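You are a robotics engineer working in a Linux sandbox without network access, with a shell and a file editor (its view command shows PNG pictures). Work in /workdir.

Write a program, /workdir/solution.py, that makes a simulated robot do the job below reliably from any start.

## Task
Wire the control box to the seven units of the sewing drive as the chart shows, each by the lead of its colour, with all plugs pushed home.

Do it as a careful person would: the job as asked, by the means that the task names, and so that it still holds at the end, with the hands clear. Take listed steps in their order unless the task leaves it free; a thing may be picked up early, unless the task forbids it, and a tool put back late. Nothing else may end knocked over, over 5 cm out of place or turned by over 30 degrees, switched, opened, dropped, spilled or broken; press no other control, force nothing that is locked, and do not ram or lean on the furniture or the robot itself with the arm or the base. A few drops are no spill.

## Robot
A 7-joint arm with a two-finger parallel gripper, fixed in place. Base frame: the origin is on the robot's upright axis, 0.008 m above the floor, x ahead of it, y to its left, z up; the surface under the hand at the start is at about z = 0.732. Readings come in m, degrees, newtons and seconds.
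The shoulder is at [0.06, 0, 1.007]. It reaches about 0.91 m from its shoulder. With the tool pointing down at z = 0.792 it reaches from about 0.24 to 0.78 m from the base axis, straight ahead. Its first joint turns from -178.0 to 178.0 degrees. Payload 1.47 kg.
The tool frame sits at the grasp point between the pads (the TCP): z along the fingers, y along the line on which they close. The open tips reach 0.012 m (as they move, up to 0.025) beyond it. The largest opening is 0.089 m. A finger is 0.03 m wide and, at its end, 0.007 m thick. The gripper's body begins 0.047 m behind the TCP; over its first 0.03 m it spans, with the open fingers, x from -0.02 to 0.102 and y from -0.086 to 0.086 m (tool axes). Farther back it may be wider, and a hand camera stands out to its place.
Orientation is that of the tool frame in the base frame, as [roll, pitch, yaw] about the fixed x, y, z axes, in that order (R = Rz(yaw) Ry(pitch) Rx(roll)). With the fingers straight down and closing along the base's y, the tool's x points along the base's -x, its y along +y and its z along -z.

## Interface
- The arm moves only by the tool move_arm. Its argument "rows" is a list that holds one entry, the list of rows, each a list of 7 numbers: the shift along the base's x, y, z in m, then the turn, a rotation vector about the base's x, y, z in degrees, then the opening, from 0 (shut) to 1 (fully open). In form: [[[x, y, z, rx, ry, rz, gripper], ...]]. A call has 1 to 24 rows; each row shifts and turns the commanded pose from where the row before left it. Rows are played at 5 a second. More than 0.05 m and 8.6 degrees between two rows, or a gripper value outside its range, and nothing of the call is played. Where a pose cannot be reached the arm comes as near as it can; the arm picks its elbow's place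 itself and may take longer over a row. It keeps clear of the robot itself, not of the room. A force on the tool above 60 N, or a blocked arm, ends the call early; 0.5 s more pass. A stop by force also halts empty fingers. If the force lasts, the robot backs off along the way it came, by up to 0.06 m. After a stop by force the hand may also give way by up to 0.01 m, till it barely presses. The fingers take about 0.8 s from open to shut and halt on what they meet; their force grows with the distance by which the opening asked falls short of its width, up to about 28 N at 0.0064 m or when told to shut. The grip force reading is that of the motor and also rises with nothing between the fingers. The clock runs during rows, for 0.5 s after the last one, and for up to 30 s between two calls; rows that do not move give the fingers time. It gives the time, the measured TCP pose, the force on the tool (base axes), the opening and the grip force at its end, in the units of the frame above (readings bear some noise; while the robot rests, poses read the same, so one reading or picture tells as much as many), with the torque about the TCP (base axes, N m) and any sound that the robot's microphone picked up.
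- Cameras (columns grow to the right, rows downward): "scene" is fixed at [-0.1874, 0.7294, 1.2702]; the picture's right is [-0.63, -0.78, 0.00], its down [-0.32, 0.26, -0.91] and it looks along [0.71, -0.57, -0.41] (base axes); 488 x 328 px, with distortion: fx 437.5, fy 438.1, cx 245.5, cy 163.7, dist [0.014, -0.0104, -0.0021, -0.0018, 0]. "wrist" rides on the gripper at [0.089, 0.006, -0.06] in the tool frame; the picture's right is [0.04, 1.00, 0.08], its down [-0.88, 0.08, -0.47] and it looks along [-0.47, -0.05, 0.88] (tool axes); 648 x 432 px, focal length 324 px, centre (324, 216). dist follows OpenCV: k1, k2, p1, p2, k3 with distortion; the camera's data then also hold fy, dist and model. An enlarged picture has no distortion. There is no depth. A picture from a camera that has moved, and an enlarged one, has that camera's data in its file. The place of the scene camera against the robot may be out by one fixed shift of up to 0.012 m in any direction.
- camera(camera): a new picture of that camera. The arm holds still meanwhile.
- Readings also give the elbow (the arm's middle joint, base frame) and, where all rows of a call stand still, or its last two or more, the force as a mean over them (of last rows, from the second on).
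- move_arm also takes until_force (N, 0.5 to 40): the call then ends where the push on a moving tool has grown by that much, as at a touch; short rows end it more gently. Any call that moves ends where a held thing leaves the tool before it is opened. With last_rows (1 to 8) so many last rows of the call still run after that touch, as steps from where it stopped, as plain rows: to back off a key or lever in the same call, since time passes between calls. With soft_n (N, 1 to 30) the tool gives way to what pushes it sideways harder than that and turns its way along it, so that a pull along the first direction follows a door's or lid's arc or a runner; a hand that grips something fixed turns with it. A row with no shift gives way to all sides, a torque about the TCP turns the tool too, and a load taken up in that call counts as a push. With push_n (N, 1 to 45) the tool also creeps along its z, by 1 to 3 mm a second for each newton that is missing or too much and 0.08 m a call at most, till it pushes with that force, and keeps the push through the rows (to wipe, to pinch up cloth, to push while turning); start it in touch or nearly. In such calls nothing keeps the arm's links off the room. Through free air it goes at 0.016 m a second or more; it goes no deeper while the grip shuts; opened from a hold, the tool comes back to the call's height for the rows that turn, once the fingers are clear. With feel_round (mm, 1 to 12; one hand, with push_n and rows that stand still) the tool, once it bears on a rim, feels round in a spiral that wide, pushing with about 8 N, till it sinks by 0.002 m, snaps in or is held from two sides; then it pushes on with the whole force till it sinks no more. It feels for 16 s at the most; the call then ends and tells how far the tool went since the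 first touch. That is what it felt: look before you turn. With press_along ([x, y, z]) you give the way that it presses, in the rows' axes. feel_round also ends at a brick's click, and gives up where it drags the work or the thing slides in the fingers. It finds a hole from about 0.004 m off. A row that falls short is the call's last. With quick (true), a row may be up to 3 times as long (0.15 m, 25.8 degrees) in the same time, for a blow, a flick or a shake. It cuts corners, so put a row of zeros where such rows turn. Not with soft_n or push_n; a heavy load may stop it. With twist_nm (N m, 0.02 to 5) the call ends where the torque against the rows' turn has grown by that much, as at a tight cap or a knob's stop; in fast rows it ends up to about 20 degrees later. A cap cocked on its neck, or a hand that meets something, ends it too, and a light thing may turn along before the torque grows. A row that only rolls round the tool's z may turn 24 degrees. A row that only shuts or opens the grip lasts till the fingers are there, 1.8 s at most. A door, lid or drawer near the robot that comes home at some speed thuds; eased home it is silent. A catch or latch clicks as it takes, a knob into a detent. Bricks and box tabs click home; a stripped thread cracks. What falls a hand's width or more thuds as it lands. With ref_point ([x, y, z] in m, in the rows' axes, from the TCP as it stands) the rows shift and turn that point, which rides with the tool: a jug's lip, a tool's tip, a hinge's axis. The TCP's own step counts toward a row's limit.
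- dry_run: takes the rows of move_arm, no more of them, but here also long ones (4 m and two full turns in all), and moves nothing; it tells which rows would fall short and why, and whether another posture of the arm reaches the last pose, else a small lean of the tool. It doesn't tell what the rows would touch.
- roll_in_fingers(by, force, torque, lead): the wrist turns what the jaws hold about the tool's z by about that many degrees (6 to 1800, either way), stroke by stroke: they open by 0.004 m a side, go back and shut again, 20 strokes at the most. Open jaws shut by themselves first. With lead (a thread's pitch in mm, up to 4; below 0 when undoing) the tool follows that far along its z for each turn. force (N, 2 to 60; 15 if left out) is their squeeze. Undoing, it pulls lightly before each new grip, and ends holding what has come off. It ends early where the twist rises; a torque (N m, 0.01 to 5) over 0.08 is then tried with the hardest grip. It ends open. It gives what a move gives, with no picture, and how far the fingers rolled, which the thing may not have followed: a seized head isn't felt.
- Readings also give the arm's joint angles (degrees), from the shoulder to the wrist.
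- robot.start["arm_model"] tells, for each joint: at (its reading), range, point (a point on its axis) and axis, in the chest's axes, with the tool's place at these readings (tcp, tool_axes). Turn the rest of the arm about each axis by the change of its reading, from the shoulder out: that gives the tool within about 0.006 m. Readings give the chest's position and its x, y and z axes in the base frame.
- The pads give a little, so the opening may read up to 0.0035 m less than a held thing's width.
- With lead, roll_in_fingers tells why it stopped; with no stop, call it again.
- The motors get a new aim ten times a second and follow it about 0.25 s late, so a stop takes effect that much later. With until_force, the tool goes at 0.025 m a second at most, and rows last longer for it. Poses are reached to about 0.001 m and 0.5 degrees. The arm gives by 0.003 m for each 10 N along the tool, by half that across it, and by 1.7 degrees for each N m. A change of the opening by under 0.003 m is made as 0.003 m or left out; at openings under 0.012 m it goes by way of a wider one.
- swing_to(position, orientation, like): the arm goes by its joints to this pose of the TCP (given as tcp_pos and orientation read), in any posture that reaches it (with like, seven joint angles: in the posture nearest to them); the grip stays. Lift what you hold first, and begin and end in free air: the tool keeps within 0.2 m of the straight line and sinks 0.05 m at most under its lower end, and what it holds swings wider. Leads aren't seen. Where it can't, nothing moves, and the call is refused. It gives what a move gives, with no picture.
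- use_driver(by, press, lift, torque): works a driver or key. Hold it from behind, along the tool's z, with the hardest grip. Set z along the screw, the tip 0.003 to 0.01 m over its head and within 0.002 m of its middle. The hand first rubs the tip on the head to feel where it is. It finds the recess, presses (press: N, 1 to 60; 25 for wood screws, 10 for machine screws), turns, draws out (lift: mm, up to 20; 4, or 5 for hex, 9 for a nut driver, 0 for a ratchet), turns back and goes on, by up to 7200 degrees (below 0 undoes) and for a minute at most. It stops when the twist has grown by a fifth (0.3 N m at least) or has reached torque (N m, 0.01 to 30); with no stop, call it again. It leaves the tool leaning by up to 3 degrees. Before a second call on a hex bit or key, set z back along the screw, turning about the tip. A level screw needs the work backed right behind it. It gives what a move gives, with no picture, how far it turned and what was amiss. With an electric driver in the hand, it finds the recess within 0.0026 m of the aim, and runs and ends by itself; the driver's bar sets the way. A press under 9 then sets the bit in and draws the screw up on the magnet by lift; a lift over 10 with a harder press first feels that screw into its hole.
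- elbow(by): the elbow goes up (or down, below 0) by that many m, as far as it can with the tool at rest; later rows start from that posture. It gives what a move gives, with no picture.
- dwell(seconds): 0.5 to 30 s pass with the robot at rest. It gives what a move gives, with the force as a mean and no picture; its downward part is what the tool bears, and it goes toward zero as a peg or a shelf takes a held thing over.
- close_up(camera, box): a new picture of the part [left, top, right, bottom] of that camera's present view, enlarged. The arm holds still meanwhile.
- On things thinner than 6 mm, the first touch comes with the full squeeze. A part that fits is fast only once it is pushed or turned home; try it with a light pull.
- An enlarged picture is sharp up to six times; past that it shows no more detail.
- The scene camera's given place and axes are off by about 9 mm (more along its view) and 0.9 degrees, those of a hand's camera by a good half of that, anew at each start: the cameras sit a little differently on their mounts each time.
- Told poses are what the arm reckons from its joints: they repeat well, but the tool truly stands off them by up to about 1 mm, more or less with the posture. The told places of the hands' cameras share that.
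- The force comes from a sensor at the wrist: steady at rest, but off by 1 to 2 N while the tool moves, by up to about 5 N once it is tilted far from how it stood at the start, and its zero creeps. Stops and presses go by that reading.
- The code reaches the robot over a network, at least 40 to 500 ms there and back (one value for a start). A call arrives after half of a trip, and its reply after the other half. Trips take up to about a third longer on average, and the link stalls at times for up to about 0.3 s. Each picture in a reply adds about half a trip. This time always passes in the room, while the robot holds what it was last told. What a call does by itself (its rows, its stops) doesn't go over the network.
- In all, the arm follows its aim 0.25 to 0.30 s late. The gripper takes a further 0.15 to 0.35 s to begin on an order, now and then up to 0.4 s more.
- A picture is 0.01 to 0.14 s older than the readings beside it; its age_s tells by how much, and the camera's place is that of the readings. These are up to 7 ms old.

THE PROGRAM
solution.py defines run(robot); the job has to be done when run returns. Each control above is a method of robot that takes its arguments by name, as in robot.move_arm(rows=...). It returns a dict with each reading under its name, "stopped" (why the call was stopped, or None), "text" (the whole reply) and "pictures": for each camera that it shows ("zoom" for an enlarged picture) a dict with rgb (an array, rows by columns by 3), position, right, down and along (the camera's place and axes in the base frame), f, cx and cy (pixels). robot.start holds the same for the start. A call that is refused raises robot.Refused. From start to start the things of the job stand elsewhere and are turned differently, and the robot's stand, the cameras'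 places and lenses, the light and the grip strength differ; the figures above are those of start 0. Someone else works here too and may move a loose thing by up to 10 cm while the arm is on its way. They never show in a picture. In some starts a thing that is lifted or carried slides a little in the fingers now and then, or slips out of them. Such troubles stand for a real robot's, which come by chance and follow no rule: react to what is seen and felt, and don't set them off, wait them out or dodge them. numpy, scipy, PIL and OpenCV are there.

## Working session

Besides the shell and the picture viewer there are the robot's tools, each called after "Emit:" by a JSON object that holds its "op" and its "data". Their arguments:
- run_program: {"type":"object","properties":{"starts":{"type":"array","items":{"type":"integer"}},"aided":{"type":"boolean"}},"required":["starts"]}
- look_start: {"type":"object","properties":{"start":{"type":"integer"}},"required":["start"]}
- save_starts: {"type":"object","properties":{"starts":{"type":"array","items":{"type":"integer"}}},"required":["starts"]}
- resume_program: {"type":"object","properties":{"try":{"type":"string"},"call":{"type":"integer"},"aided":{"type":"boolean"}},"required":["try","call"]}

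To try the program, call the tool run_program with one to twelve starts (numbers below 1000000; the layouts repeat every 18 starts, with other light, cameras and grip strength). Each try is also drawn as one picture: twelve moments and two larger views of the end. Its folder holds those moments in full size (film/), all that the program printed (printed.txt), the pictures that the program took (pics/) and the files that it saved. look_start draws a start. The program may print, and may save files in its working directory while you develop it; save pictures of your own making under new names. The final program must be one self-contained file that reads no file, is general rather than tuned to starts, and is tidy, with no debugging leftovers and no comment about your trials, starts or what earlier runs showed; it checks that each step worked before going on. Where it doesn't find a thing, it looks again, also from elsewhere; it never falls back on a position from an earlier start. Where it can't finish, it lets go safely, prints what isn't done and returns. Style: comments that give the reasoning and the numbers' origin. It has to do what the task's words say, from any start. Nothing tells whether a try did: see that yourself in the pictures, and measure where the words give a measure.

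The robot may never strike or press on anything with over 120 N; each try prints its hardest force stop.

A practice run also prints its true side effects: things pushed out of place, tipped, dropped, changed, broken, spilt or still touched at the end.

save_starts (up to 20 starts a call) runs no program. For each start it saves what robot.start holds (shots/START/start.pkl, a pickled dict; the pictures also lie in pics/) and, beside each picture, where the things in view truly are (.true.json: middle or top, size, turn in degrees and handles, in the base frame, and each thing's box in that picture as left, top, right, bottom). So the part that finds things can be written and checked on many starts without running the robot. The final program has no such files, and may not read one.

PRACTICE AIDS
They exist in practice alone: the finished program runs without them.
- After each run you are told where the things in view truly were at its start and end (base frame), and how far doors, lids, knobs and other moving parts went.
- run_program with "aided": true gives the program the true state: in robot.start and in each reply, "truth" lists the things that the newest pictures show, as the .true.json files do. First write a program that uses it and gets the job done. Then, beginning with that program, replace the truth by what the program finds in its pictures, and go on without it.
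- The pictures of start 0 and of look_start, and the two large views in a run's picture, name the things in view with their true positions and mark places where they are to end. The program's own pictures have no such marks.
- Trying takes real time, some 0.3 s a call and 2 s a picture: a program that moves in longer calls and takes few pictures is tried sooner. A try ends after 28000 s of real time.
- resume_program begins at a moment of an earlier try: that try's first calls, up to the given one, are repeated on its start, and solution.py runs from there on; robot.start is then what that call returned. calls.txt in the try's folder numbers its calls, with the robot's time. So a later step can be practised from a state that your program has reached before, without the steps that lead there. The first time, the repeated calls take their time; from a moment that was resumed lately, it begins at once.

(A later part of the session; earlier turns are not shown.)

```bash
cd /workdir && cat src/g_job.py
```

```text
class Job:
    def __init__(self, robot):
        self.arm = Arm(robot)
        self.sockets, self.loose = [], []
        self.bench = self.palette = self.layout = None
        self.way = 1

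    # Looking

    def overview(self):
        """Pictures from straight above that cover the bench, taken from the end that the hand is nearer to."""
        self.arm.travel(np.array([*self.arm.aim[:2], max(self.arm.aim[2], self.bench.origin[2] + 0.16)]), lean=UPRIGHT)
        self.arm.opening = FULL_OPENING   # out of the camera's way
        way = 1 if self.bench.locate(self.arm.aim)[0] > 0 else -1
        views = []
        for left in (0.33, 0.0, -0.33):
            self.arm.aim_camera(self.bench.at(way * left, 0.16, 0), 0.37, 0, 2)
            views.append(self.arm.look())
        return views

    def plugs_in(self, scene, socket):
        """The plugs of a socket's lead in a picture, but for any that is in a socket."""
        plugs = scene.plugs(socket.colour, socket.kind)
        for other in self.sockets:
            if other.filled and other.colour == socket.colour:
                seen_at = scene.view.on_plane(scene.view.pixel(other.place - self.bench.inward * 0.016), self.bench.at(0, 0, 0.006))
                plugs = [plug for plug in plugs if np.linalg.norm(plug.middle - seen_at) > 0.025]
        return plugs

    def take_stock(self, views):
        scenes = [Scene(view, self.bench, self.palette) for view in views]
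        self.layout, self.loose = Layout(self.bench), {}
        for scene in scenes:
            self.layout.add(scene)
        for socket in self.open_sockets():
            if socket.colour not in self.loose:
                kept = []
                for plug in sorted((p for scene in scenes for p in self.plugs_in(scene, socket)), key=lambda p: -p.score):
                    if plug.score > 0.55 and all(np.linalg.norm(plug.middle - other.middle) > 0.02 for other in kept):
                        kept.append(plug)
                self.loose[socket.colour] = kept[:len(self.open_sockets(socket.colour))]
        log("stock", {c: [(*self.bench.locate(p.middle)[:2].round(3).tolist(), round(wrap(p.pointing - self.bench.facing)), round(p.score, 2)) for p in ps] for c, ps in self.loose.items()})  # DEV

    def look_closely(self, colour_socket, middle, side):
        """The plug near a place, from a hand's width above it. None if there is none."""
        left, out, _ = self.bench.locate(middle)
        place = self.bench.at(left, max(out, 0.05), 0.135)
        side = bearing(place) + np.clip(wrap(side - bearing(place)), -165, 165)
        while self.arm.spare_reach(place, hand_axes(side)) < 0.005:
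            place = place - heading(bearing(place)) * 0.01
        self.arm.travel(place, side, UPRIGHT, 0.02)
        for zoom in (2.4, 1.3):
            scene = Scene(self.arm.look(middle, zoom), self.bench, self.palette)
            self.layout.add(scene, newer=True)
            plugs = [plug for plug in self.plugs_in(scene, colour_socket) if plug.score > 0.45]
            log("close", colour_socket.colour, [(self.bench.locate(p.middle).round(4).tolist(), round(wrap(p.pointing - self.bench.facing)), round(p.score, 2)) for p in plugs])  # DEV
            if plugs:
                return max(plugs, key=lambda plug: plug.score - 3 * np.linalg.norm(plug.middle - middle))
        return None

    def feel_bench(self):
        """The bench's height, by a touch on a bare patch."""
        left, out, _ = np.moveaxis(self.bench.locate(self.layout.grid), -1, 0)
        merit = np.minimum(self.layout.room(), 0.035) - 0.02 * np.abs(left) - 0.05 * np.abs(out - 0.14) - (np.abs(out - 0.18) > 0.1)
        spot = self.layout.grid[np.unravel_index(merit.argmax(), merit.shape)]
        self.arm.travel(spot + UP * 0.06, self.bench.facing, UPRIGHT, 0.018)
        self.arm.move(spot + UP * 0.036)
        if self.arm.move(spot + UP * 0.005, until_force=3):
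            raise Trouble("the bench is not where the pictures put it")
        self.arm.ease()
        top = self.arm.place[2] - TIP - 0.0006
        log("bench felt", top - self.bench.origin[2])  # DEV
        self.arm.shift(UP * 0.06)
        return top

    # Choosing

    def open_sockets(self, colour=None):
        return [s for s in self.sockets if not s.filled and colour in (None, s.colour)]

    def mate(self, socket):
        return next(s for s in self.sockets if s.colour == socket.colour and s is not socket)

    def choose(self):
        """The next plug and its socket.

        Leads near the faces go first, before cords hang over them. A lead's left end goes to its left
        socket, and of the two ends the one goes first that shoves the other less: the cords are stiff.
        """
        options = []
        for colour, plugs in self.loose.items():
            sockets = sorted(self.open_sockets(colour), key=lambda s: s.place @ self.bench.left)
            plugs = sorted(plugs, key=lambda p: (p.middle + 0.03 * p.ahead) @ self.bench.left)
            if len(plugs) == 1 and len(sockets) == 2:
                sockets = [sockets[int(plugs[0].ahead @ self.bench.left > 0)]]
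            nearest = min((self.bench.locate(p.middle)[1] for p in plugs), default=0)
            for plug, socket in zip(plugs, sockets):
                push = sum(np.linalg.norm(p.middle - plug.middle) - np.linalg.norm(p.middle - socket.place) for p in plugs if p is not plug)
                cost = nearest + 0.1 * self.bench.locate(plug.middle)[1] + 0.05 * max(push, -0.3 * push) - 0.1 * self.mate(socket).filled + 0.08 * socket.misses
                if socket.misses < 8:
                    options.append((cost, plug, socket))
        return min(options, key=lambda option: option[0])[1:] if options else (None, None)

    # Gripping

    def take(self, grasp, shallow=False):
        """Close the fingers on a thing that lies on the bench. Returns how far over the bench they were stopped."""
        arm = self.arm
        arm.move(grasp.place - grasp.way_in * 0.045 + UP * 0.03, grasp.side, grasp.lean, grasp.opening)
        arm.move(grasp.place - grasp.way_in * 0.045)
        arm.move(grasp.place - grasp.way_in * 0.017)
        arm.zero_force()
        if shallow:   # just over the cords
            arm.move(grasp.place - grasp.way_in * 0.005, until_force=3)
        else:
            arm.move(grasp.place + grasp.way_in * 0.004, until_force=3)
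        arm.engaged = True
        height = (arm.place - grasp.place)[2]
        if abs(grasp.roll) > 10 and not shallow:
            # The lower finger comes off the bench as it closes, so the hand can follow it down.
            arm.grip(grasp.width + 0.002)
            arm.shift(grasp.way_in * 0.004, until_force=3)
        if arm.reading["stopped"]:
            arm.ease()
            arm.shift(UP * 0.0004)
        arm.grip(0.0)
        log("take", grasp.pitch, grasp.roll, shallow, "height", height, "width", arm.width, "wanted", grasp.width)  # DEV
        return height

    def let_go(self, opening, away):
        self.arm.grip(opening)
        self.arm.engaged = False
        self.arm.shift(away * 0.05)

    def holds(self, width):
        return abs(self.arm.width - width) < 0.0016

    def set_down(self, grasp, shift, turn_by):
        """Carry what was gripped low over the bench, and lay it down."""
        arm = self.arm
        start = arm.aim
        end = grasp.point + shift + turn(UP, turn_by) @ (start - grasp.point)
        arm.shift(-grasp.way_in * 0.022)
        if not arm.move(end + UP * 0.022, arm.side + turn_by, until_force=8):
            arm.ease()
            end = np.array([*arm.aim[:2], end[2]])
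        arm.move(end + UP * 0.001, until_force=3)
        self.let_go(grasp.opening + 0.004, UP)

    def spot_merit(self, plug, middles, pointings):
        """How good these places are for a plug to be picked up from."""
        ahead = np.stack([np.cos(np.radians(pointings)), np.sin(np.radians(pointings)), 0 * pointings], 1)
        spine = middles[:, None] + np.linspace(-0.028, 0.028, 7)[:, None] * ahead[:, None]
        _, out, _ = np.moveaxis(self.bench.locate(spine), -1, 0)
        merit = np.minimum(self.layout.room(plug.colour)[self.layout.cells(spine)].min(1), 0.03)
        merit -= np.maximum(0, 0.085 - out.min(1)) + 2 * np.maximum(0, out.max(1) - self.bench.depth + 0.04)
        merit -= np.maximum(0, np.linalg.norm((middles - self.arm.shoulder)[:, :2], axis=1) - 0.67)
        merit -= 0.002 * np.maximum(0, np.abs(wrap(pointings - np.degrees(np.arctan2(middles[:, 1], middles[:, 0])))) - 150)
        return merit

    def within_slack(self, socket, places, length):
        mate = self.mate(socket)
        return np.linalg.norm(places - mate.place, axis=1) < length if mate.filled else np.ones(len(places), bool)

    def move_by_body(self, plug, socket):
        """Lay the plug where the fingers have room. Returns where, or None if it cannot be had by its body."""
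        options = (Grasp(self.bench, plug.middle, plug.pointing + back, plug.width, pitch, roll)
                   for pitch, roll in attitudes((0, 15, 30), 24) for back in (0, 180))
        grasp = next((g for g in options if g.possible(self.arm)), None)
        if grasp is None:
            return None
        clutter = grasp.clutter(self.layout, plug.colour)
        if clutter > 12 and abs(grasp.roll) > 4:
            return None
        steps = np.arange(-0.14, 0.141, 0.01)
        ahead, aside, turn_by = (a.ravel() for a in np.meshgrid(steps, steps, np.arange(-60.0, 61.0, 20.0)))
        shifts = ahead[:, None] * plug.ahead + aside[:, None] * plug.across
        # The cord should trail behind the plug, or it would push the plug about once that is let go.
        merit = self.spot_merit(plug, plug.middle + shifts, plug.pointing + turn_by) - 0.06 * np.hypot(ahead, aside) - 0.1 * np.maximum(0, -ahead)
        merit -= 1e-4 * np.abs(turn_by - np.degrees(np.arctan2(aside, ahead + 0.15))) + (np.hypot(ahead, aside) < 0.015)
        merit -= ~self.within_slack(socket, plug.middle + shifts, SLACK + 0.03)
        merit -= np.abs(wrap(grasp.side - bearing(grasp.place)) + turn_by) > 160
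        best = merit.argmax()
        log("by body", clutter, self.bench.locate(plug.middle + shifts[best]), turn_by[best], merit[best])  # DEV
        self.take(grasp, shallow=clutter > 12)
        if not 0.008 < self.arm.width < plug.width + 0.003:
            self.let_go(grasp.opening, -grasp.way_in)
            return None
        self.set_down(grasp, shifts[best], turn_by[best])
        return plug.middle + shifts[best], plug.pointing + turn_by[best]

    def move_by_cord(self, plug, socket):
        """Draw the plug into the open by its cord. Returns about where to, or None if the cord cannot be had."""
        trail = self.layout.follow(plug)
        options = ((k, Grasp(self.bench, point - UP * (point[2] - self.bench.origin[2] - CORD / 2), way + back, CORD + 0.003, 0, roll))
                   for k, (point, way, seen) in enumerate(trail) if seen and k >= 4 for _, roll in attitudes((0,), 12) for back in (0, 180))
        index, grasp = next(((k, g) for k, g in options if g.possible(self.arm) and g.clutter(self.layout, plug.colour) < 8), (None, None))
        if grasp is None:
            return None
        # Each piece of the cord follows the one before it.
        ways, lengths = (a.ravel() for a in np.meshgrid(np.arange(0, 360, 15), np.arange(0.04, 0.21, 0.02)))
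        shifts = np.array([heading(way) * length for way, length in zip(ways, lengths)])
        chain = np.array([point for point, _, _ in trail[index::-4]] + [plug.middle])
        links = np.linalg.norm(np.diff(chain, axis=0), axis=1)
        chains = np.repeat(chain[None], len(shifts), 0)
        for _ in range(30):
            chains[:, 0] += shifts / 30
            for k, link in enumerate(links):
                gap = chains[:, k + 1] - chains[:, k]
                chains[:, k + 1] = chains[:, k] + gap * link / np.linalg.norm(gap, axis=1, keepdims=True)
        pointings, trailing = (np.degrees(np.arctan2(gap[:, 1], gap[:, 0])) for gap in (chains[:, -1] - chains[:, -2], chains[:, 1] - chains[:, 0]))
        _, out, _ = self.bench.locate(chains[:, 0]).T
        merit = self.spot_merit(plug, chains[:, -1], pointings) - 0.05 * lengths - (np.linalg.norm(chains[:, -1] - plug.middle, axis=1) < 0.02)
        merit -= (out < 0.08) | (out > self.bench.depth - 0.04) | ~self.within_slack(socket, chains[:, 0], SLACK - 0.005 * index)
        merit -= np.linalg.norm((chains[:, 0] - self.arm.shoulder)[:, :2], axis=1) > 0.68
        best = merit.argmax()
        twist = wrap(grasp.side - bearing(grasp.place))
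        turn_by = np.clip(np.clip(wrap(trailing[best] - trail[index][1]), -60, 60), -150 - twist, 150 - twist)
        log("by cord", index, self.bench.locate(grasp.point), shifts[best] @ self.bench.basis.T, self.bench.locate(chains[best, -1]), turn_by, merit[best])  # DEV
        self.take(grasp)
        if not 0.001 < self.arm.width < CORD + 0.002:
            self.let_go(grasp.opening, -grasp.way_in)
            return None
        self.set_down(grasp, shifts[best], turn_by)
        return chains[best, -1], pointings[best]

    def covered(self, plug):
        """The area in square millimetres of other leads that lie over the plug."""
        along, aside = np.arange(-plug.length / 2 - 0.006, plug.length / 2 + plug.pin, 0.001), np.arange(-0.003, 0.0031, 0.001)
        cells = self.layout.cells(plug.middle + along[:, None, None] * plug.ahead + aside[:, None] * plug.across)
        other = sum(layer[cells] * (along[:, None] < plug.length / 2 - 0.002 if name == "white" else 1)
                    for name, layer in self.layout.maps.items() if name != plug.colour)
        return int(np.sum(other > 0.5))

    def wire(self, plug, socket):
        """One attempt at a socket: free the plug if need be, pick it up and plug it in."""
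        middle, pointing = plug.middle, plug.pointing
        for attempt in range(4):
            plug = self.look_closely(socket, middle, pointing)
            if plug is None:
                return
            least = pitch_for(self.arm, self.bench, plug, socket)
            options = (plug_grasp(self.bench, plug, pitch, roll)
                       for pitch, roll in attitudes((least, least + 10, least + 20), 8 if plug.kind == "flat" else 16) if pitch <= max(least, 20))
            grasp = next((g for g in options if g.possible(self.arm)), None)
            covered = self.covered(plug)
            log("plan", least, grasp and (grasp.pitch, grasp.roll, grasp.clutter(self.layout, plug.colour)), covered)  # DEV
            if grasp and max(grasp.clutter(self.layout, plug.colour), covered) < 12 + 10 * attempt:
                height = self.take(grasp)
                if height < 0.0025 and self.holds(plug.width):
                    self.plug_in(plug, grasp, socket)
                    return
                self.let_go(grasp.opening, -grasp.way_in)
                plug = self.look_closely(socket, plug.middle, plug.pointing)
                if plug is None:
                    return
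            ways = [self.move_by_body, self.move_by_cord][::-1 if covered >= 12 or (attempt + socket.misses) % 2 else 1]
            moved = ways[0](plug, socket) or ways[1](plug, socket)
            if moved is None:
                return
            middle, pointing = moved

    # Plugging in

    def plug_in(self, plug, grasp, socket):
        arm, inward = self.arm, self.bench.inward
        # The fingers have pushed the plug into their middle.
        shoulder = np.array([*plug.shoulder[:2], self.bench.origin[2] + plug.height / 2]) - arm.place
        shoulder = arm.axes.T @ (shoulder - plug.across * (shoulder @ arm.axes[:, 1]) / (plug.across @ arm.axes[:, 1]))
        home, side, lean, spare = seat_pose(arm, self.bench, socket, shoulder, grasp.pitch)
        log("plug in", socket.name, socket.colour, shoulder, lean, spare)  # DEV
        arm.shift(-grasp.way_in * 0.06 - inward * max(0.0, 0.06 - self.bench.locate(arm.aim)[1]) * 0.5)
        arm.engaged = False
        ahead = arm.axes.T @ plug.ahead  # DEV
        if not arm.move(home - inward * 0.055 + UP * 0.027, side, lean, until_force=8) or not self.holds(plug.width):
            log("CARRY FAILED", arm.width, arm.reading["text"][:300])  # DEV
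            self.put_back(grasp)
            return
        view = arm.look(arm.place + arm.axes @ shoulder, 4)  # DEV
        dump(f"hand{arm.reading['time']:06.0f}", (view, arm.place, arm.axes, shoulder, ahead, plug, socket.name))  # DEV
        arm.move(home - inward * (plug.pin + 0.005) + UP * 0.015)
        arm.move(home - inward * (plug.pin + 0.005))
        arm.move(home - inward * (plug.pin + 0.004))
        arm.zero_force()
        arm.engaged, arm.heard = True, ""
        arm.move(home + inward * 0.002, until_force=4)
        log("first touch", (arm.place - home) @ self.bench.basis.T, arm.heard)  # DEV
        prof = []  # DEV
        after = 0
        for _ in range(30):
            arm.play([[*(inward * 0.0015), 0, 0, 0], [0] * 6])
            gap, push = (home - arm.place) @ inward, -arm.force @ inward
            prof.append("%.1f:%.0f(%.0f,%.0f)%s" % (gap * 1e3, push, arm.force @ self.bench.left, arm.force[2], "S" * ("snap" in arm.heard)))  # DEV
            after += "snap" in arm.heard
            if after > 2 or push > 30 or gap < -0.005:
                break
        log("profile", plug.kind, grasp.pitch, *prof)  # DEV
        arm.ease()
        socket.filled = "snap" in arm.heard
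        log("RESULT", socket.name, socket.colour, socket.filled, (arm.place - home) @ self.bench.basis.T)  # DEV
        if socket.filled:
            self.let_go(plug.width + 0.007, unit(UP - arm.axes[:, 2]))
        else:
            arm.shift(-inward * 0.03)
            self.put_back(grasp)

    def put_back(self, grasp):
        """Lay down what the hand holds, well away from the faces."""
        arm = self.arm
        left, out, _ = self.bench.locate(arm.aim)
        arm.ease()
        arm.move(self.bench.at(left, max(out, 0.12), 0.08), lean=leaning(grasp.pitch), until_force=8)
        arm.move(np.array([*arm.aim[:2], grasp.place[2] + 0.001]), until_force=3)
        self.let_go(grasp.opening + 0.004, UP)

    def run(self):
        survey = Survey(self.arm)
        survey.run()
        self.bench = survey.bench
        views = self.overview()
        self.bench.find_edge(views)
        self.palette = Palette(self.bench, views)
        self.take_stock(views)
        depth = self.bench.depth
        survey.adjust(self.feel_bench())
        self.bench, self.sockets = survey.bench, survey.sockets()
        self.bench.depth = depth
        views = [view.correct(self.arm.fix) for view in views]
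        for _ in range(40):
            self.take_stock(views)
            plug, socket = self.choose()
            if plug is None:
                break
            log("=====", self.arm.reading["time"], socket.name, socket.colour)  # DEV
            self.wire(plug, socket)
            socket.misses += not socket.filled
            views = self.overview()


def run(robot):
    job = Job(robot)
    try:
        job.run()
    except Trouble as trouble:
        print("Stopped:", trouble)
    for socket in job.open_sockets():
        print(f"Not done: the {socket.colour} lead is not in {socket.name}.")
```

```bash
cd /workdir && cat src/d_survey.py src/e_leads.py
```

```text
class Trouble(Exception):
    """Something that the job cannot go on without was not found."""


class Socket:
    def __init__(self, name, place, colour, kind):
        self.name, self.place, self.colour, self.kind = name, place, colour, kind
        self.filled = False
        self.misses = 0


class Bench:
    """The row of sockets. Bench coordinates run from port 4: to the left, out from the faces, up from the top."""

    SOCKET_HEIGHT = 0.043   # as the pictures of the faces show it, with the plate that the housings stand on

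    def __init__(self, ports, others=()):
        ends = others if len(others) > 1 else ports
        self.left = unit((ends[0] - ends[-1]) * (1, 1, 0))
        self.inward = np.cross(self.left, UP)
        self.facing = bearing(self.inward)
        self.origin = ports.mean(0) - UP * self.SOCKET_HEIGHT
        self.basis = np.stack([self.left, -self.inward, UP])
        self.depth = 0.25   # out to the front edge, till that has been seen

    def at(self, *where):
        return self.origin + np.stack(np.broadcast_arrays(*where), -1) @ self.basis

    def locate(self, points):
        return (points - self.origin) @ self.basis.T

    def find_edge(self, views):
        """The front edge is the one change of colour that runs the whole length of the bench."""
        out = np.arange(0.2, 0.5, 0.001)
        grid = self.at(np.arange(-0.4, 0.4, 0.004)[None], out[:, None], 0)
        steps = []
        for view in views:
            picture, shown = np.log(view.sample(grid) + 8.0), view.shows(grid, 3)
            steps.append(np.ma.array(np.linalg.norm(picture[4:] - picture[:-4], axis=2), mask=~(shown[4:] & shown[:-4])))
        steps = np.ma.hstack(steps)
        self.depth = float(out[2 + np.argmax(np.ma.median(steps, axis=1).filled(0) * (steps.count(1) > 100))])


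class Survey:
    """Finds the box and the units, and measures how the hand's camera really sits on its mount."""

    def __init__(self, arm):
        self.arm = arm
        # The faces are seen with the camera on the robot's side of the hand, which is the wrist's limit
        # either way round. The survey starts near the nearer limit and ends near the other.
        self.way = 1 if arm.side > bearing(arm.place) else -1
        self.shots, self.charts = [], []
        self.bench = self.landmarks = self.wiring = None

    def shoot(self, target, distance, twist, pitch, zoom):
        self.arm.aim_camera(target, distance, twist, pitch)
        view = self.arm.look(target, zoom)
        view.marks, view.areas = dark_marks(view, np.linalg.norm(target - view.place))
        view.pairs = np.zeros(0, int), np.zeros(0, int)
        self.shots.append(view)
        return view

    def find_box_roughly(self):
        view, first = self.arm.first_view, bearing(self.arm.place)
        height = 0.81   # of the digits, on a bench about 0.735 high
        for step in (0, 35, -35, 70, -70, 18, -18, 52, -52, None):
            marks, _ = dark_marks(view, 0.38)
            rows = rows_of_seven(view, marks, height)
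            if rows:
                row = np.mean([view.on_plane(marks[r], UP * height) for r in rows], 0)
                self.bench = Bench(row - UP * 0.025)
                return
            if step is not None:
                self.arm.aim_camera(heading(first + step) * 0.64 + UP * 0.78, 0.42, self.way * 160, 40)
                view = self.arm.look()
        raise Trouble("the control box was not found")

    def face_box(self, way, wanted):
        """Pictures that show the sockets and both rows of digits. Far and near ones together give the scale."""
        for distance, twist, pitch in ((0.36, 160, 45), (0.24, 160, 48), (0.3, 145, 40), (0.27, 165, 52), (0.38, 140, 50), (0.32, 165, 38)):
            middle = self.bench.at(0, 0, 0.06)
            view = self.shoot(middle, distance, way * twist, pitch, distance / 0.22)
            rows = rows_of_seven(view, view.marks, middle[2])
            rows.sort(key=lambda row: -self.bench.locate(view.on_plane(view.marks[row], middle))[:, 1].mean())
            log("box rows", len(rows))  # DEV
            if len(rows) == 3:
                view.pairs = np.arange(21), np.concatenate(rows)
                if self.landmarks is None:
                    # First guess: the three rows at their usual heights over the bench.
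                    self.landmarks = np.vstack([view.on_plane(view.marks[row], self.bench.at(0, 0, up)) for row, up in zip(rows, (0.043, 0.067, 0.081))])
                    self.bench = Bench(self.landmarks[:7])
                wanted -= 1
                if wanted == 0:
                    return
        raise Trouble("the control box's ports were not made out")

    def circle_box(self):
        """Look at the box's top with the hand turned all ways: the mount's error turns with it, the box does not."""
        top, wanted = self.landmarks[17], 3
        for twist, distance in ((70, 0.28), (0, 0.17), (-70, 0.28), (-45, 0.3), (0, 0.24), (45, 0.3)):
            view = self.shoot(top + heading(bearing(top) + self.way * twist) * abs(twist) * 4e-4, distance, self.way * twist, None, 1.05)
            rows = rows_of_seven(view, view.marks, top[2])
            misses = [np.linalg.norm(view.on_plane(view.marks[row], top).mean(0) - top) for row in rows]
            log("circle", np.array(misses))  # DEV
            if min(misses, default=1.0) < 0.045:
                view.pairs = np.arange(14, 21), rows[np.argmin(misses)]
                wanted -= 1
                if wanted == 0:
                    return
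        raise Trouble("the camera could not be checked against the control box")

    def pair_by_place(self, gate):
        for view in self.shots:
            miss = np.linalg.norm(view.pixel(self.landmarks)[:, None] - view.marks[None], axis=2)
            reach = gate * view.f / np.linalg.norm(self.landmarks - view.place, axis=1)
            on_top = (np.arange(len(self.landmarks)) // 7) == 2
            faced = (self.bench.locate(view.place)[1] > 0.05) | on_top
            near = np.flatnonzero(faced & (miss.min(1, initial=1e9) < reach))
            view.pairs = near, np.array([miss[k].argmin() for k in near], int)

    def adjust(self, top=None):
        """Fit the mount's error and the landmarks to all pictures, and to the bench's height once that is felt."""
        def misfit(x):
            points, parts = x[6:].reshape(-1, 3), []
            for view in self.shots:
                seen, marks = points[view.pairs[0]], view.marks[view.pairs[1]]
                parts.append((view.correct(x[:6]).pixel(seen) - marks) / view.f * np.linalg.norm(seen - view.place, axis=1)[:, None])
            # All sockets stand in one level line, to about half a millimetre.
            sockets = self.bench.locate(np.vstack([points[:7], points[21:]]))
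            _, out, up = (sockets - sockets.mean(0)).T
            line = np.concatenate([up, out - np.polyval(np.polyfit(sockets[:, 0], out, 1), sockets[:, 0])])
            if top is not None:
                line = np.append(line, 4 * (points[:7, 2].mean() - top - Bench.SOCKET_HEIGHT))
            # Errors in units of the arm's own scatter, 0.2 mm, and weak ties to the values so far.
            return np.concatenate([np.vstack(parts).ravel() / 2e-4, line / 3e-4, x[:6] / 0.01, (points - self.landmarks).ravel() / 0.03])

        fit = least_squares(misfit, np.concatenate([self.arm.fix, self.landmarks.ravel()]), x_scale=1e-3, ftol=1e-5)
        fit = least_squares(misfit, fit.x, loss="soft_l1", x_scale=1e-3, ftol=1e-5)
        self.arm.fix, self.landmarks = fit.x[:6], fit.x[6:].reshape(-1, 3)
        log("adjust", [len(v.pairs[0]) for v in self.shots], self.arm.fix * 1e3, float(np.sqrt(np.mean(fit.fun ** 2))))  # DEV
        for view in self.shots + self.charts:
            view.correct(self.arm.fix)
        self.bench = Bench(self.landmarks[:7], self.landmarks[21:])

    def face_area(self, view, index, place):
        """The true area of a mark on a front face."""
        ray = view.ray(view.marks[index])
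        return view.areas[index] * (np.linalg.norm(place - view.place) / view.f) ** 2 * (ray @ view.axes[:, 2]) ** 3 / abs(ray @ self.bench.inward)

    def unit_holes(self):
        """Marks beside the box that two pictures both put at the sockets' height and in the line of the faces."""
        level = self.landmarks[:7].mean(0)
        found = []
        for view in self.shots:
            places = view.on_plane(view.marks, level)
            left, out, _ = self.bench.locate(places).T
            frontal = view.ray(view.marks) @ self.bench.inward > 0.4
            for k in np.flatnonzero(frontal & (np.abs(out) < 0.008) & (np.abs(left) > 0.14) & (np.abs(left) < 0.6)):
                if 7e-6 < self.face_area(view, k, places[k]) < 170e-6:
                    found.append((view, places[k]))
        holes = []
        for view, place in found:
            same = [p for v, p in found if np.linalg.norm(p - place) < 0.0018]
            if len(same) >= 2:
                holes.append((len(same), np.mean(same, 0)))
        kept = []
        for _, place in sorted(holes, key=lambda hole: -hole[0]):
            if all(np.linalg.norm(place - other) > 0.04 for other in kept):
                kept.append(place)
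        return sorted(kept, key=lambda place: -self.bench.locate(place)[0])

    def shoot_units(self, way, pitch=46, farther=0.0):
        """Two pictures of the units on one side of the box (1 for the left, -1 for the right)."""
        for left, distance, zoom, more in ((0.27, 0.33, 1.35, -4), (0.31, 0.25, 1.05, 4)):
            target = self.bench.at(way * (left + farther), 0, 0.045)
            # The camera's tilt, turned sideways, makes up for the angle between the arm and the faces.
            aslant = np.clip(way * wrap(bearing(target) - self.bench.facing), 15, 45)
            self.shoot(target, distance, way * (180 - aslant), pitch + more, zoom)

    def shoot_chart(self, way, distance=0.42, pitch=52):
        middle = self.bench.at(0, -0.2, 0.15)
        self.arm.aim_camera(middle, distance, way * 160, pitch)
        self.charts.append(self.arm.look(middle, distance / 0.3))

    def sightings(self, place):
        """The pictures that show a mark at this place on a front face, the most telling first."""
        seen = []
        for view in self.shots:
            miss = np.linalg.norm(view.marks - view.pixel(place), axis=1)
            detail = view.f / np.linalg.norm(place - view.place)
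            square_on = unit(place - view.place) @ self.bench.inward
            if square_on > 0.4 and miss.min(initial=1e9) < 0.001 * detail:
                seen.append((detail * square_on, view, self.face_area(view, miss.argmin(), place)))
        return sorted(seen, key=lambda s: -s[0])

    def hole_area(self, place):
        return float(np.median([area for _, _, area in self.sightings(place)[:3]] or [np.nan]))

    def label(self, place):
        """The print over a socket, square on, at half a millimetre a pixel. None if no picture has all of it."""
        grid = place - np.arange(-0.032, 0.032, 0.0005)[None, :, None] * self.bench.left + np.arange(0.034, 0.009, -0.0005)[:, None, None] * UP
        return next((darkness(view.sample(grid), 5) for _, view, _ in self.sightings(place) if view.shows(grid).all()), None)

    def read_chart(self):
        """For each port, its lead's colour and the landmark of its unit's socket. None unless the reading is sure."""
        labels = {k: self.label(self.landmarks[k]) for k in range(21, len(self.landmarks))}
        units = [k for k, label in labels.items() if label is not None]
        for chart in self.charts[::-1] if len(units) >= 7 else ():
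            rows = chart_rows(chart, self.bench)
            if rows:
                alike = np.array([[likeness(word, labels[k]) for k in units] for _, word in rows])
                lines, picks = linear_sum_assignment(-alike)
                log("chart", [name for name, _ in rows], picks, alike[lines, picks].round(2))  # DEV
                # The same word scores about 0.9 and another one under 0.7. Six sure names leave the seventh.
                if np.sum(alike[lines, picks] > 0.75) >= (6 if len(units) == 7 else 7):
                    return [(colour, units[pick]) for (colour, _), pick in zip(rows, picks)]
        return None

    def run(self):
        self.find_box_roughly()
        self.face_box(self.way, 2)
        self.shoot_chart(self.way)
        self.shoot_units(self.way)
        self.circle_box()
        self.face_box(-self.way, 1)
        self.shoot_units(-self.way)
        self.adjust()
        self.pair_by_place(0.0025)
        self.adjust()
        for again in ((40, 0.06, 0.45), (52, -0.04, 0.38), (44, 0.12, 0.42), None):
            self.landmarks = np.vstack([self.landmarks[:21], *self.unit_holes()])
            self.pair_by_place(0.0015)
            self.adjust()
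            self.wiring = self.read_chart()
            if self.wiring:
                dump("survey", (self.shots, self.charts, self.landmarks, self.bench))  # DEV
                return
            if again:
                pitch, farther, distance = again
                for way in (self.way, -self.way):
                    self.shoot_units(way, pitch, farther)
                    self.shoot_chart(way, distance, pitch + 8)
        raise Trouble("the chart could not be matched with the units' labels")

    def sockets(self):
        """The fourteen sockets, two by two."""
        sockets = []
        for port, (colour, other) in enumerate(self.wiring):
            # The three kinds of hole measure about 14, 29 and 115 square millimetres.
            area = np.nanmean([self.hole_area(self.landmarks[k]) for k in (port, other)])
            kind = "jack" if area < 21e-6 else "barrel" if area < 58e-6 else "flat"
            sockets.append(Socket(f"port {port + 1}", self.landmarks[port], colour, kind))
            sockets.append(Socket(f"the unit for port {port + 1}", self.landmarks[other], colour, kind))
        return sockets


# A plug's body: length, width, height; then the length of its pin.
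BODIES = {"flat": (0.0255, 0.014, 0.012, 0.012), "jack": (0.028, 0.0115, 0.0115, 0.014), "barrel": (0.028, 0.0115, 0.0115, 0.0095)}


class Plug:
    """A plug that lies loose: the middle of its body, and the bearing that its pin points to."""

    def __init__(self, colour, kind, middle, pointing, score):
        self.colour, self.kind, self.middle, self.pointing, self.score = colour, kind, middle, pointing, score
        self.ahead, self.across = heading(pointing), heading(pointing + 90)
        self.length, self.width, self.height, self.pin = BODIES[kind]
        self.shoulder = middle + self.ahead * 0.014


class Palette:
    """What the colours look like in this room."""

    def __init__(self, bench, views):
        self.hues, self.grey = dict(HUES), 0.0
        tints = [self.tint(view, bench)[0] for view in views]
        face = bench.at(np.linspace(-0.1, 0.1, 30)[None], 0, np.array([[0.015], [0.025]]))
        samples = np.concatenate([view.sample(face, np.dstack([t.real, t.imag]))[view.shows(face, 2)] for view, t in zip(views, tints)])
        self.grey = complex(*np.median(samples, 0))
        vivid = np.concatenate([t[(np.abs(t) > 0.55) & self.tint(view, bench)[2]] for view, t in zip(views, tints)])
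        hues = np.degrees(np.angle(vivid))
        for _ in range(4):
            nearest = self.nearest(hues)
            for k, (name, hue) in enumerate(self.hues.items()):
                if np.sum(nearest == k) > 50:
                    self.hues[name] = hue + float(np.median(wrap(hues[nearest == k] - hue)))

    def nearest(self, hues):
        table = np.abs(wrap(np.arange(360.0)[:, None] - list(self.hues.values()))).argmin(1)
        return table[np.round(hues).astype(int) % 360]

    @staticmethod
    def tint(view, bench):
        """Saturation and hue as one complex number, the picture divided by the bench's colour, and where the bench is."""
        pixels = np.stack(np.meshgrid(*(np.arange(n) + 0.5 for n in view.size)), -1)
        left, out, _ = np.moveaxis(bench.locate(view.on_plane(pixels, bench.origin)), -1, 0)
        rgb = cv2.GaussianBlur(view.rgb.astype(np.float32), (0, 0), 0.7) + 1.0
        top = (out > 0) & (out < bench.depth) & (np.abs(left) < 0.6) & (view.ray(pixels)[..., 2] < 0)
        usual = np.percentile(rgb[top].max(1), 70) if top.any() else 255.0
        top &= rgb.max(2) > 0.4 * usual   # the fingers are black
        scaled = rgb / (np.median(rgb[top], 0) if top.any() else usual)
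        hue, saturation, value = np.moveaxis(cv2.cvtColor(scaled.astype(np.float32), cv2.COLOR_RGB2HSV), -1, 0)
        return (saturation * np.clip(value / 0.15 - 1.6, 0, 1) * np.exp(1j * np.radians(hue))).astype(np.complex64), scaled, top


class Scene:
    """A picture of the bench, sorted into one map for each lead's colour."""

    def __init__(self, view, bench, palette):
        self.view, self.bench = view, bench
        self.scale = view.f / np.linalg.norm(view.on_plane(view.size / 2, bench.origin) - view.place)   # pixels a metre
        tint, scaled, self.top = palette.tint(view, bench)
        # Gloss, metal and the grey housings all lie between the bench's colour and grey.
        paler = np.clip((tint * np.conj(palette.grey)).real / max(abs(palette.grey) ** 2, 1e-6), 0, 1) * palette.grey
        vivid = np.clip((np.abs(tint - paler) - 0.13) / 0.22, 0, 1).astype(np.float32)
        nearest = palette.nearest(np.degrees(np.angle(tint)))
        self.maps = {name: vivid * (nearest == k) for k, name in enumerate(palette.hues)}
        self.vivid = vivid
        self.hidden = cv2.dilate(cv2.morphologyEx((scaled.max(2) < 0.36).astype(np.float32), cv2.MORPH_OPEN, disc(0.004 * self.scale)), disc(2))
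        # White stands out best in blue. It is judged against the bench close by, which has glare and shadows.
        light = np.log(scaled[..., 2]).astype(np.float32)
        bare = cv2.erode((self.top & (vivid < 0.2)).astype(np.float32), disc(2))
        small, weight = (cv2.resize(image, None, fx=500 / self.scale, fy=500 / self.scale, interpolation=cv2.INTER_AREA) for image in (light * bare, bare))
        round_about = cv2.GaussianBlur(small, (0, 0), 8) / (cv2.GaussianBlur(weight, (0, 0), 8) + 1e-4)
        ground = cv2.medianBlur(np.clip((small + (1 - weight) * round_about) * 100 + 150, 0, 255).astype(np.uint8), 21)
        ground = cv2.resize(cv2.GaussianBlur(ground.astype(np.float32), (0, 0), 2), tuple(view.size)) / 100 - 1.5
        self.maps["white"] = np.clip((light - ground) / 0.2, -0.6, 2.0) * (1 - vivid) * (1 - self.hidden)

    def fit(self, colour, kind, middle, pointings, alongs, asides, gap=0.0008):
        """The pose, of all those given, at which a plug's outline lies best on the edges of the colour."""
        length, width, height, _ = BODIES[kind]
        turn_by, along, aside = (a.ravel() for a in np.meshgrid(np.radians(pointings), alongs, asides, indexing="ij"))
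        ahead = np.stack([np.cos(turn_by), np.sin(turn_by), 0 * turn_by], 1)
        across = np.cross(UP, ahead)
        middles = middle + along[:, None] * ahead + aside[:, None] * across
        # Seen aslant, the body covers more of the bench.
        slant = (middle - self.view.place) / (self.view.place - middle)[2]
        half_length = length / 2 + 0.4 * height * np.abs(ahead @ slant)
        half_width = width / 2 + height / 2 * np.abs(across @ slant) if kind == "flat" else width / 2 * np.hypot(1, across @ slant)
        # Outline points: shares of the half length and width, metres to add to them, the outward normal.
        outline = [(x, y, 0, 0, 0, y) for x in np.linspace(-0.8, 0.8, 6) for y in (-1, 1)]
        outline += [(x, y * 0.75, 0, 0, x, 0) for x in (-1, 1, 1) for y in (-1, 1)]
        outline += [(-1, 0, -back, y * half, 0, y) for back, half in ((0.003, 0.0034), (0.007, 0.0028), (0.012, 0.0023)) for y in (-1, 1)]
        x, y, more_x, more_y, normal_x, normal_y = np.array(outline).T
        x, y = x * half_length[:, None] + more_x, y * half_width[:, None] + more_y
        gap = max(gap, 1.3 / self.scale)
        inner, outer = (self.view.sample(middles[:, None] + (x + way * gap * normal_x)[..., None] * ahead[:, None]
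                                         + (y + way * gap * normal_y)[..., None] * across[:, None], self.maps[colour]) for way in (-1, 1))
        steps = 1.25 * (inner - outer) / np.sqrt(0.56 + (inner - outer) ** 2)
        # A cord can match one flank, but not both.
        scores = steps.mean(1) - 0.4 * np.abs(steps[:, 0:12:2].mean(1) - steps[:, 1:12:2].mean(1))
        if colour == "white":
            scores -= self.view.sample(middles[:, None] + np.linspace(-0.01, 0.01, 5)[:, None] * ahead[:, None], self.vivid).mean(1)
        best = scores.argmax()
        return Plug(colour, kind, middles[best], float(np.degrees(turn_by[best])), float(scores[best]))

    def plugs(self, colour, kind):
        """The plugs of a colour that lie on the bench, the plainest first."""
        # Blurred by 3.5 mm, a body keeps nine tenths of its colour and a cord less than half.
        blurred = cv2.GaussianBlur(np.minimum(self.maps[colour], 1.0), (0, 0), 0.0035 * self.scale)
        if colour == "white":   # in glare it is no lighter than the bench, only lighter than its own shadow
            blurred = 1.2 * blurred - cv2.GaussianBlur(blurred, (0, 0), 0.005 * self.scale) + 0.42 - self.vivid
        peaks = (blurred == cv2.dilate(blurred, np.ones((int(0.008 * self.scale) | 1,) * 2))) & (blurred > 0.5)
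        rows, columns = np.nonzero(peaks)
        places = self.view.on_plane(np.stack([columns, rows], 1) + 0.5, self.bench.at(0, 0, 0.006))
        left, out, _ = self.bench.locate(places).T
        usable = np.flatnonzero((out > 0) & (out < self.bench.depth + 0.012) & (np.abs(left) < 0.62))
        found, tried = [], []
        for k in usable[np.argsort(-blurred[rows, columns][usable])]:
            if len(tried) < 40 and all(np.linalg.norm(places[k] - other) > 0.008 for other in tried):
                tried.append(places[k])
                plug = self.fit(colour, kind, places[k], np.arange(0, 360, 10), np.linspace(-0.009, 0.009, 7), np.linspace(-0.002, 0.002, 5), 0.0016)
                if plug.score > 0.25:
                    steps = np.linspace(-1, 1, 5)
                    either_way = np.concatenate([6 * steps, 180 + 6 * steps])
                    plug = self.fit(colour, kind, plug.middle, plug.pointing + either_way, np.linspace(-0.007, 0.007, 15), 0.001 * steps, 0.001)
                    found.append(self.fit(colour, kind, plug.middle, plug.pointing + 2 * steps, 0.0007 * steps, 0.0004 * steps))
        kept = []
        for plug in sorted(found, key=lambda plug: -plug.score):
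            spine = plug.middle + np.linspace(-0.022, 0.018, 12)[None, :, None] * plug.ahead
            whole = self.view.shows(spine, 0.006 * self.scale).all() and self.view.sample(spine, self.hidden).max() < 0.5
            if whole and all(np.linalg.norm(plug.middle - other.middle) > 0.016 for other in kept):
                kept.append(plug)
        return kept


class Layout:
    """Where the leads lie: a map of the bench for each colour, at a millimetre a pixel."""

    HALF = 0.65

    def __init__(self, bench):
        self.bench = bench
        self.grid = bench.at(np.arange(-self.HALF, self.HALF, 0.001)[None], np.arange(0.0, bench.depth + 0.01, 0.001)[:, None], 0.003)
        self.maps = {colour: np.zeros(self.grid.shape[:2], np.float32) for colour in (*HUES, "white")}
        self.detail = np.zeros(self.grid.shape[:2])

    def add(self, scene, newer=False):
        view = scene.view
        detail = view.shows(self.grid, 3) * (view.sample(self.grid, scene.hidden) < 0.5) / np.linalg.norm(self.grid - view.place, axis=2)
        better = detail > (0 if newer else self.detail)
        self.detail[better] = detail[better]
        for colour, layer in self.maps.items():
            seen = view.sample(self.grid, scene.maps[colour].astype(np.float32))
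            if colour == "white":   # a white cord has darker bench on both sides, a patch of glare has not
                seen = 1.5 * cv2.morphologyEx(cv2.GaussianBlur(seen, (0, 0), 0.8), cv2.MORPH_TOPHAT, disc(8)) - 0.45
                seen -= cv2.dilate(view.sample(self.grid, scene.vivid), disc(2))
            seen[int(self.bench.depth * 1000) - 2:] = 0   # the floor
            layer[better] = np.clip(seen, 0, 1)[better]

    def cells(self, points):
        left, out, _ = np.moveaxis(self.bench.locate(points), -1, 0)
        return (np.clip(np.round(out * 1000), 0, self.grid.shape[0] - 1).astype(int),
                np.clip(np.round((left + self.HALF) * 1000), 0, self.grid.shape[1] - 1).astype(int))

    def taken(self, but=None):
        """Where anything lies, but for the lead of one colour."""
        return (sum(layer for colour, layer in self.maps.items() if colour != but) > 0.5).astype(np.uint8)

    def room(self, but=None):
        """The distance from each place to the nearest lead."""
        return cv2.distanceTransform(1 - cv2.morphologyEx(self.taken(but), cv2.MORPH_OPEN, np.ones((2, 2))), cv2.DIST_L2, 3) * 0.001

    def follow(self, plug, length=0.4):
        """Points 5 mm apart along a plug's cord, each with its bearing toward the plug and whether it is seen."""
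        layer = cv2.GaussianBlur(self.maps[plug.colour], (0, 0), 1.2)
        point, way = plug.middle - plug.ahead * (plug.length / 2 + 0.008), plug.pointing + 180
        turns, trail, blind = np.arange(-40, 41, 4), [], 0
        while len(trail) * 0.005 < length and blind < 6:
            ways = np.array([heading(way + t) for t in turns])
            ahead = layer[self.cells(point + ways[:, None] * np.linspace(0.004, 0.014 + 0.004 * blind, 6)[:, None])].mean(1)
            best = np.argmax(ahead - 0.003 * np.abs(turns))
            point, way = point + 0.005 * ways[best], way + turns[best]
            blind = 0 if layer[self.cells(point)] > 0.35 else blind + 1
            trail.append((point, way + 180, blind == 0))
        return trail[:len(trail) - blind]
```

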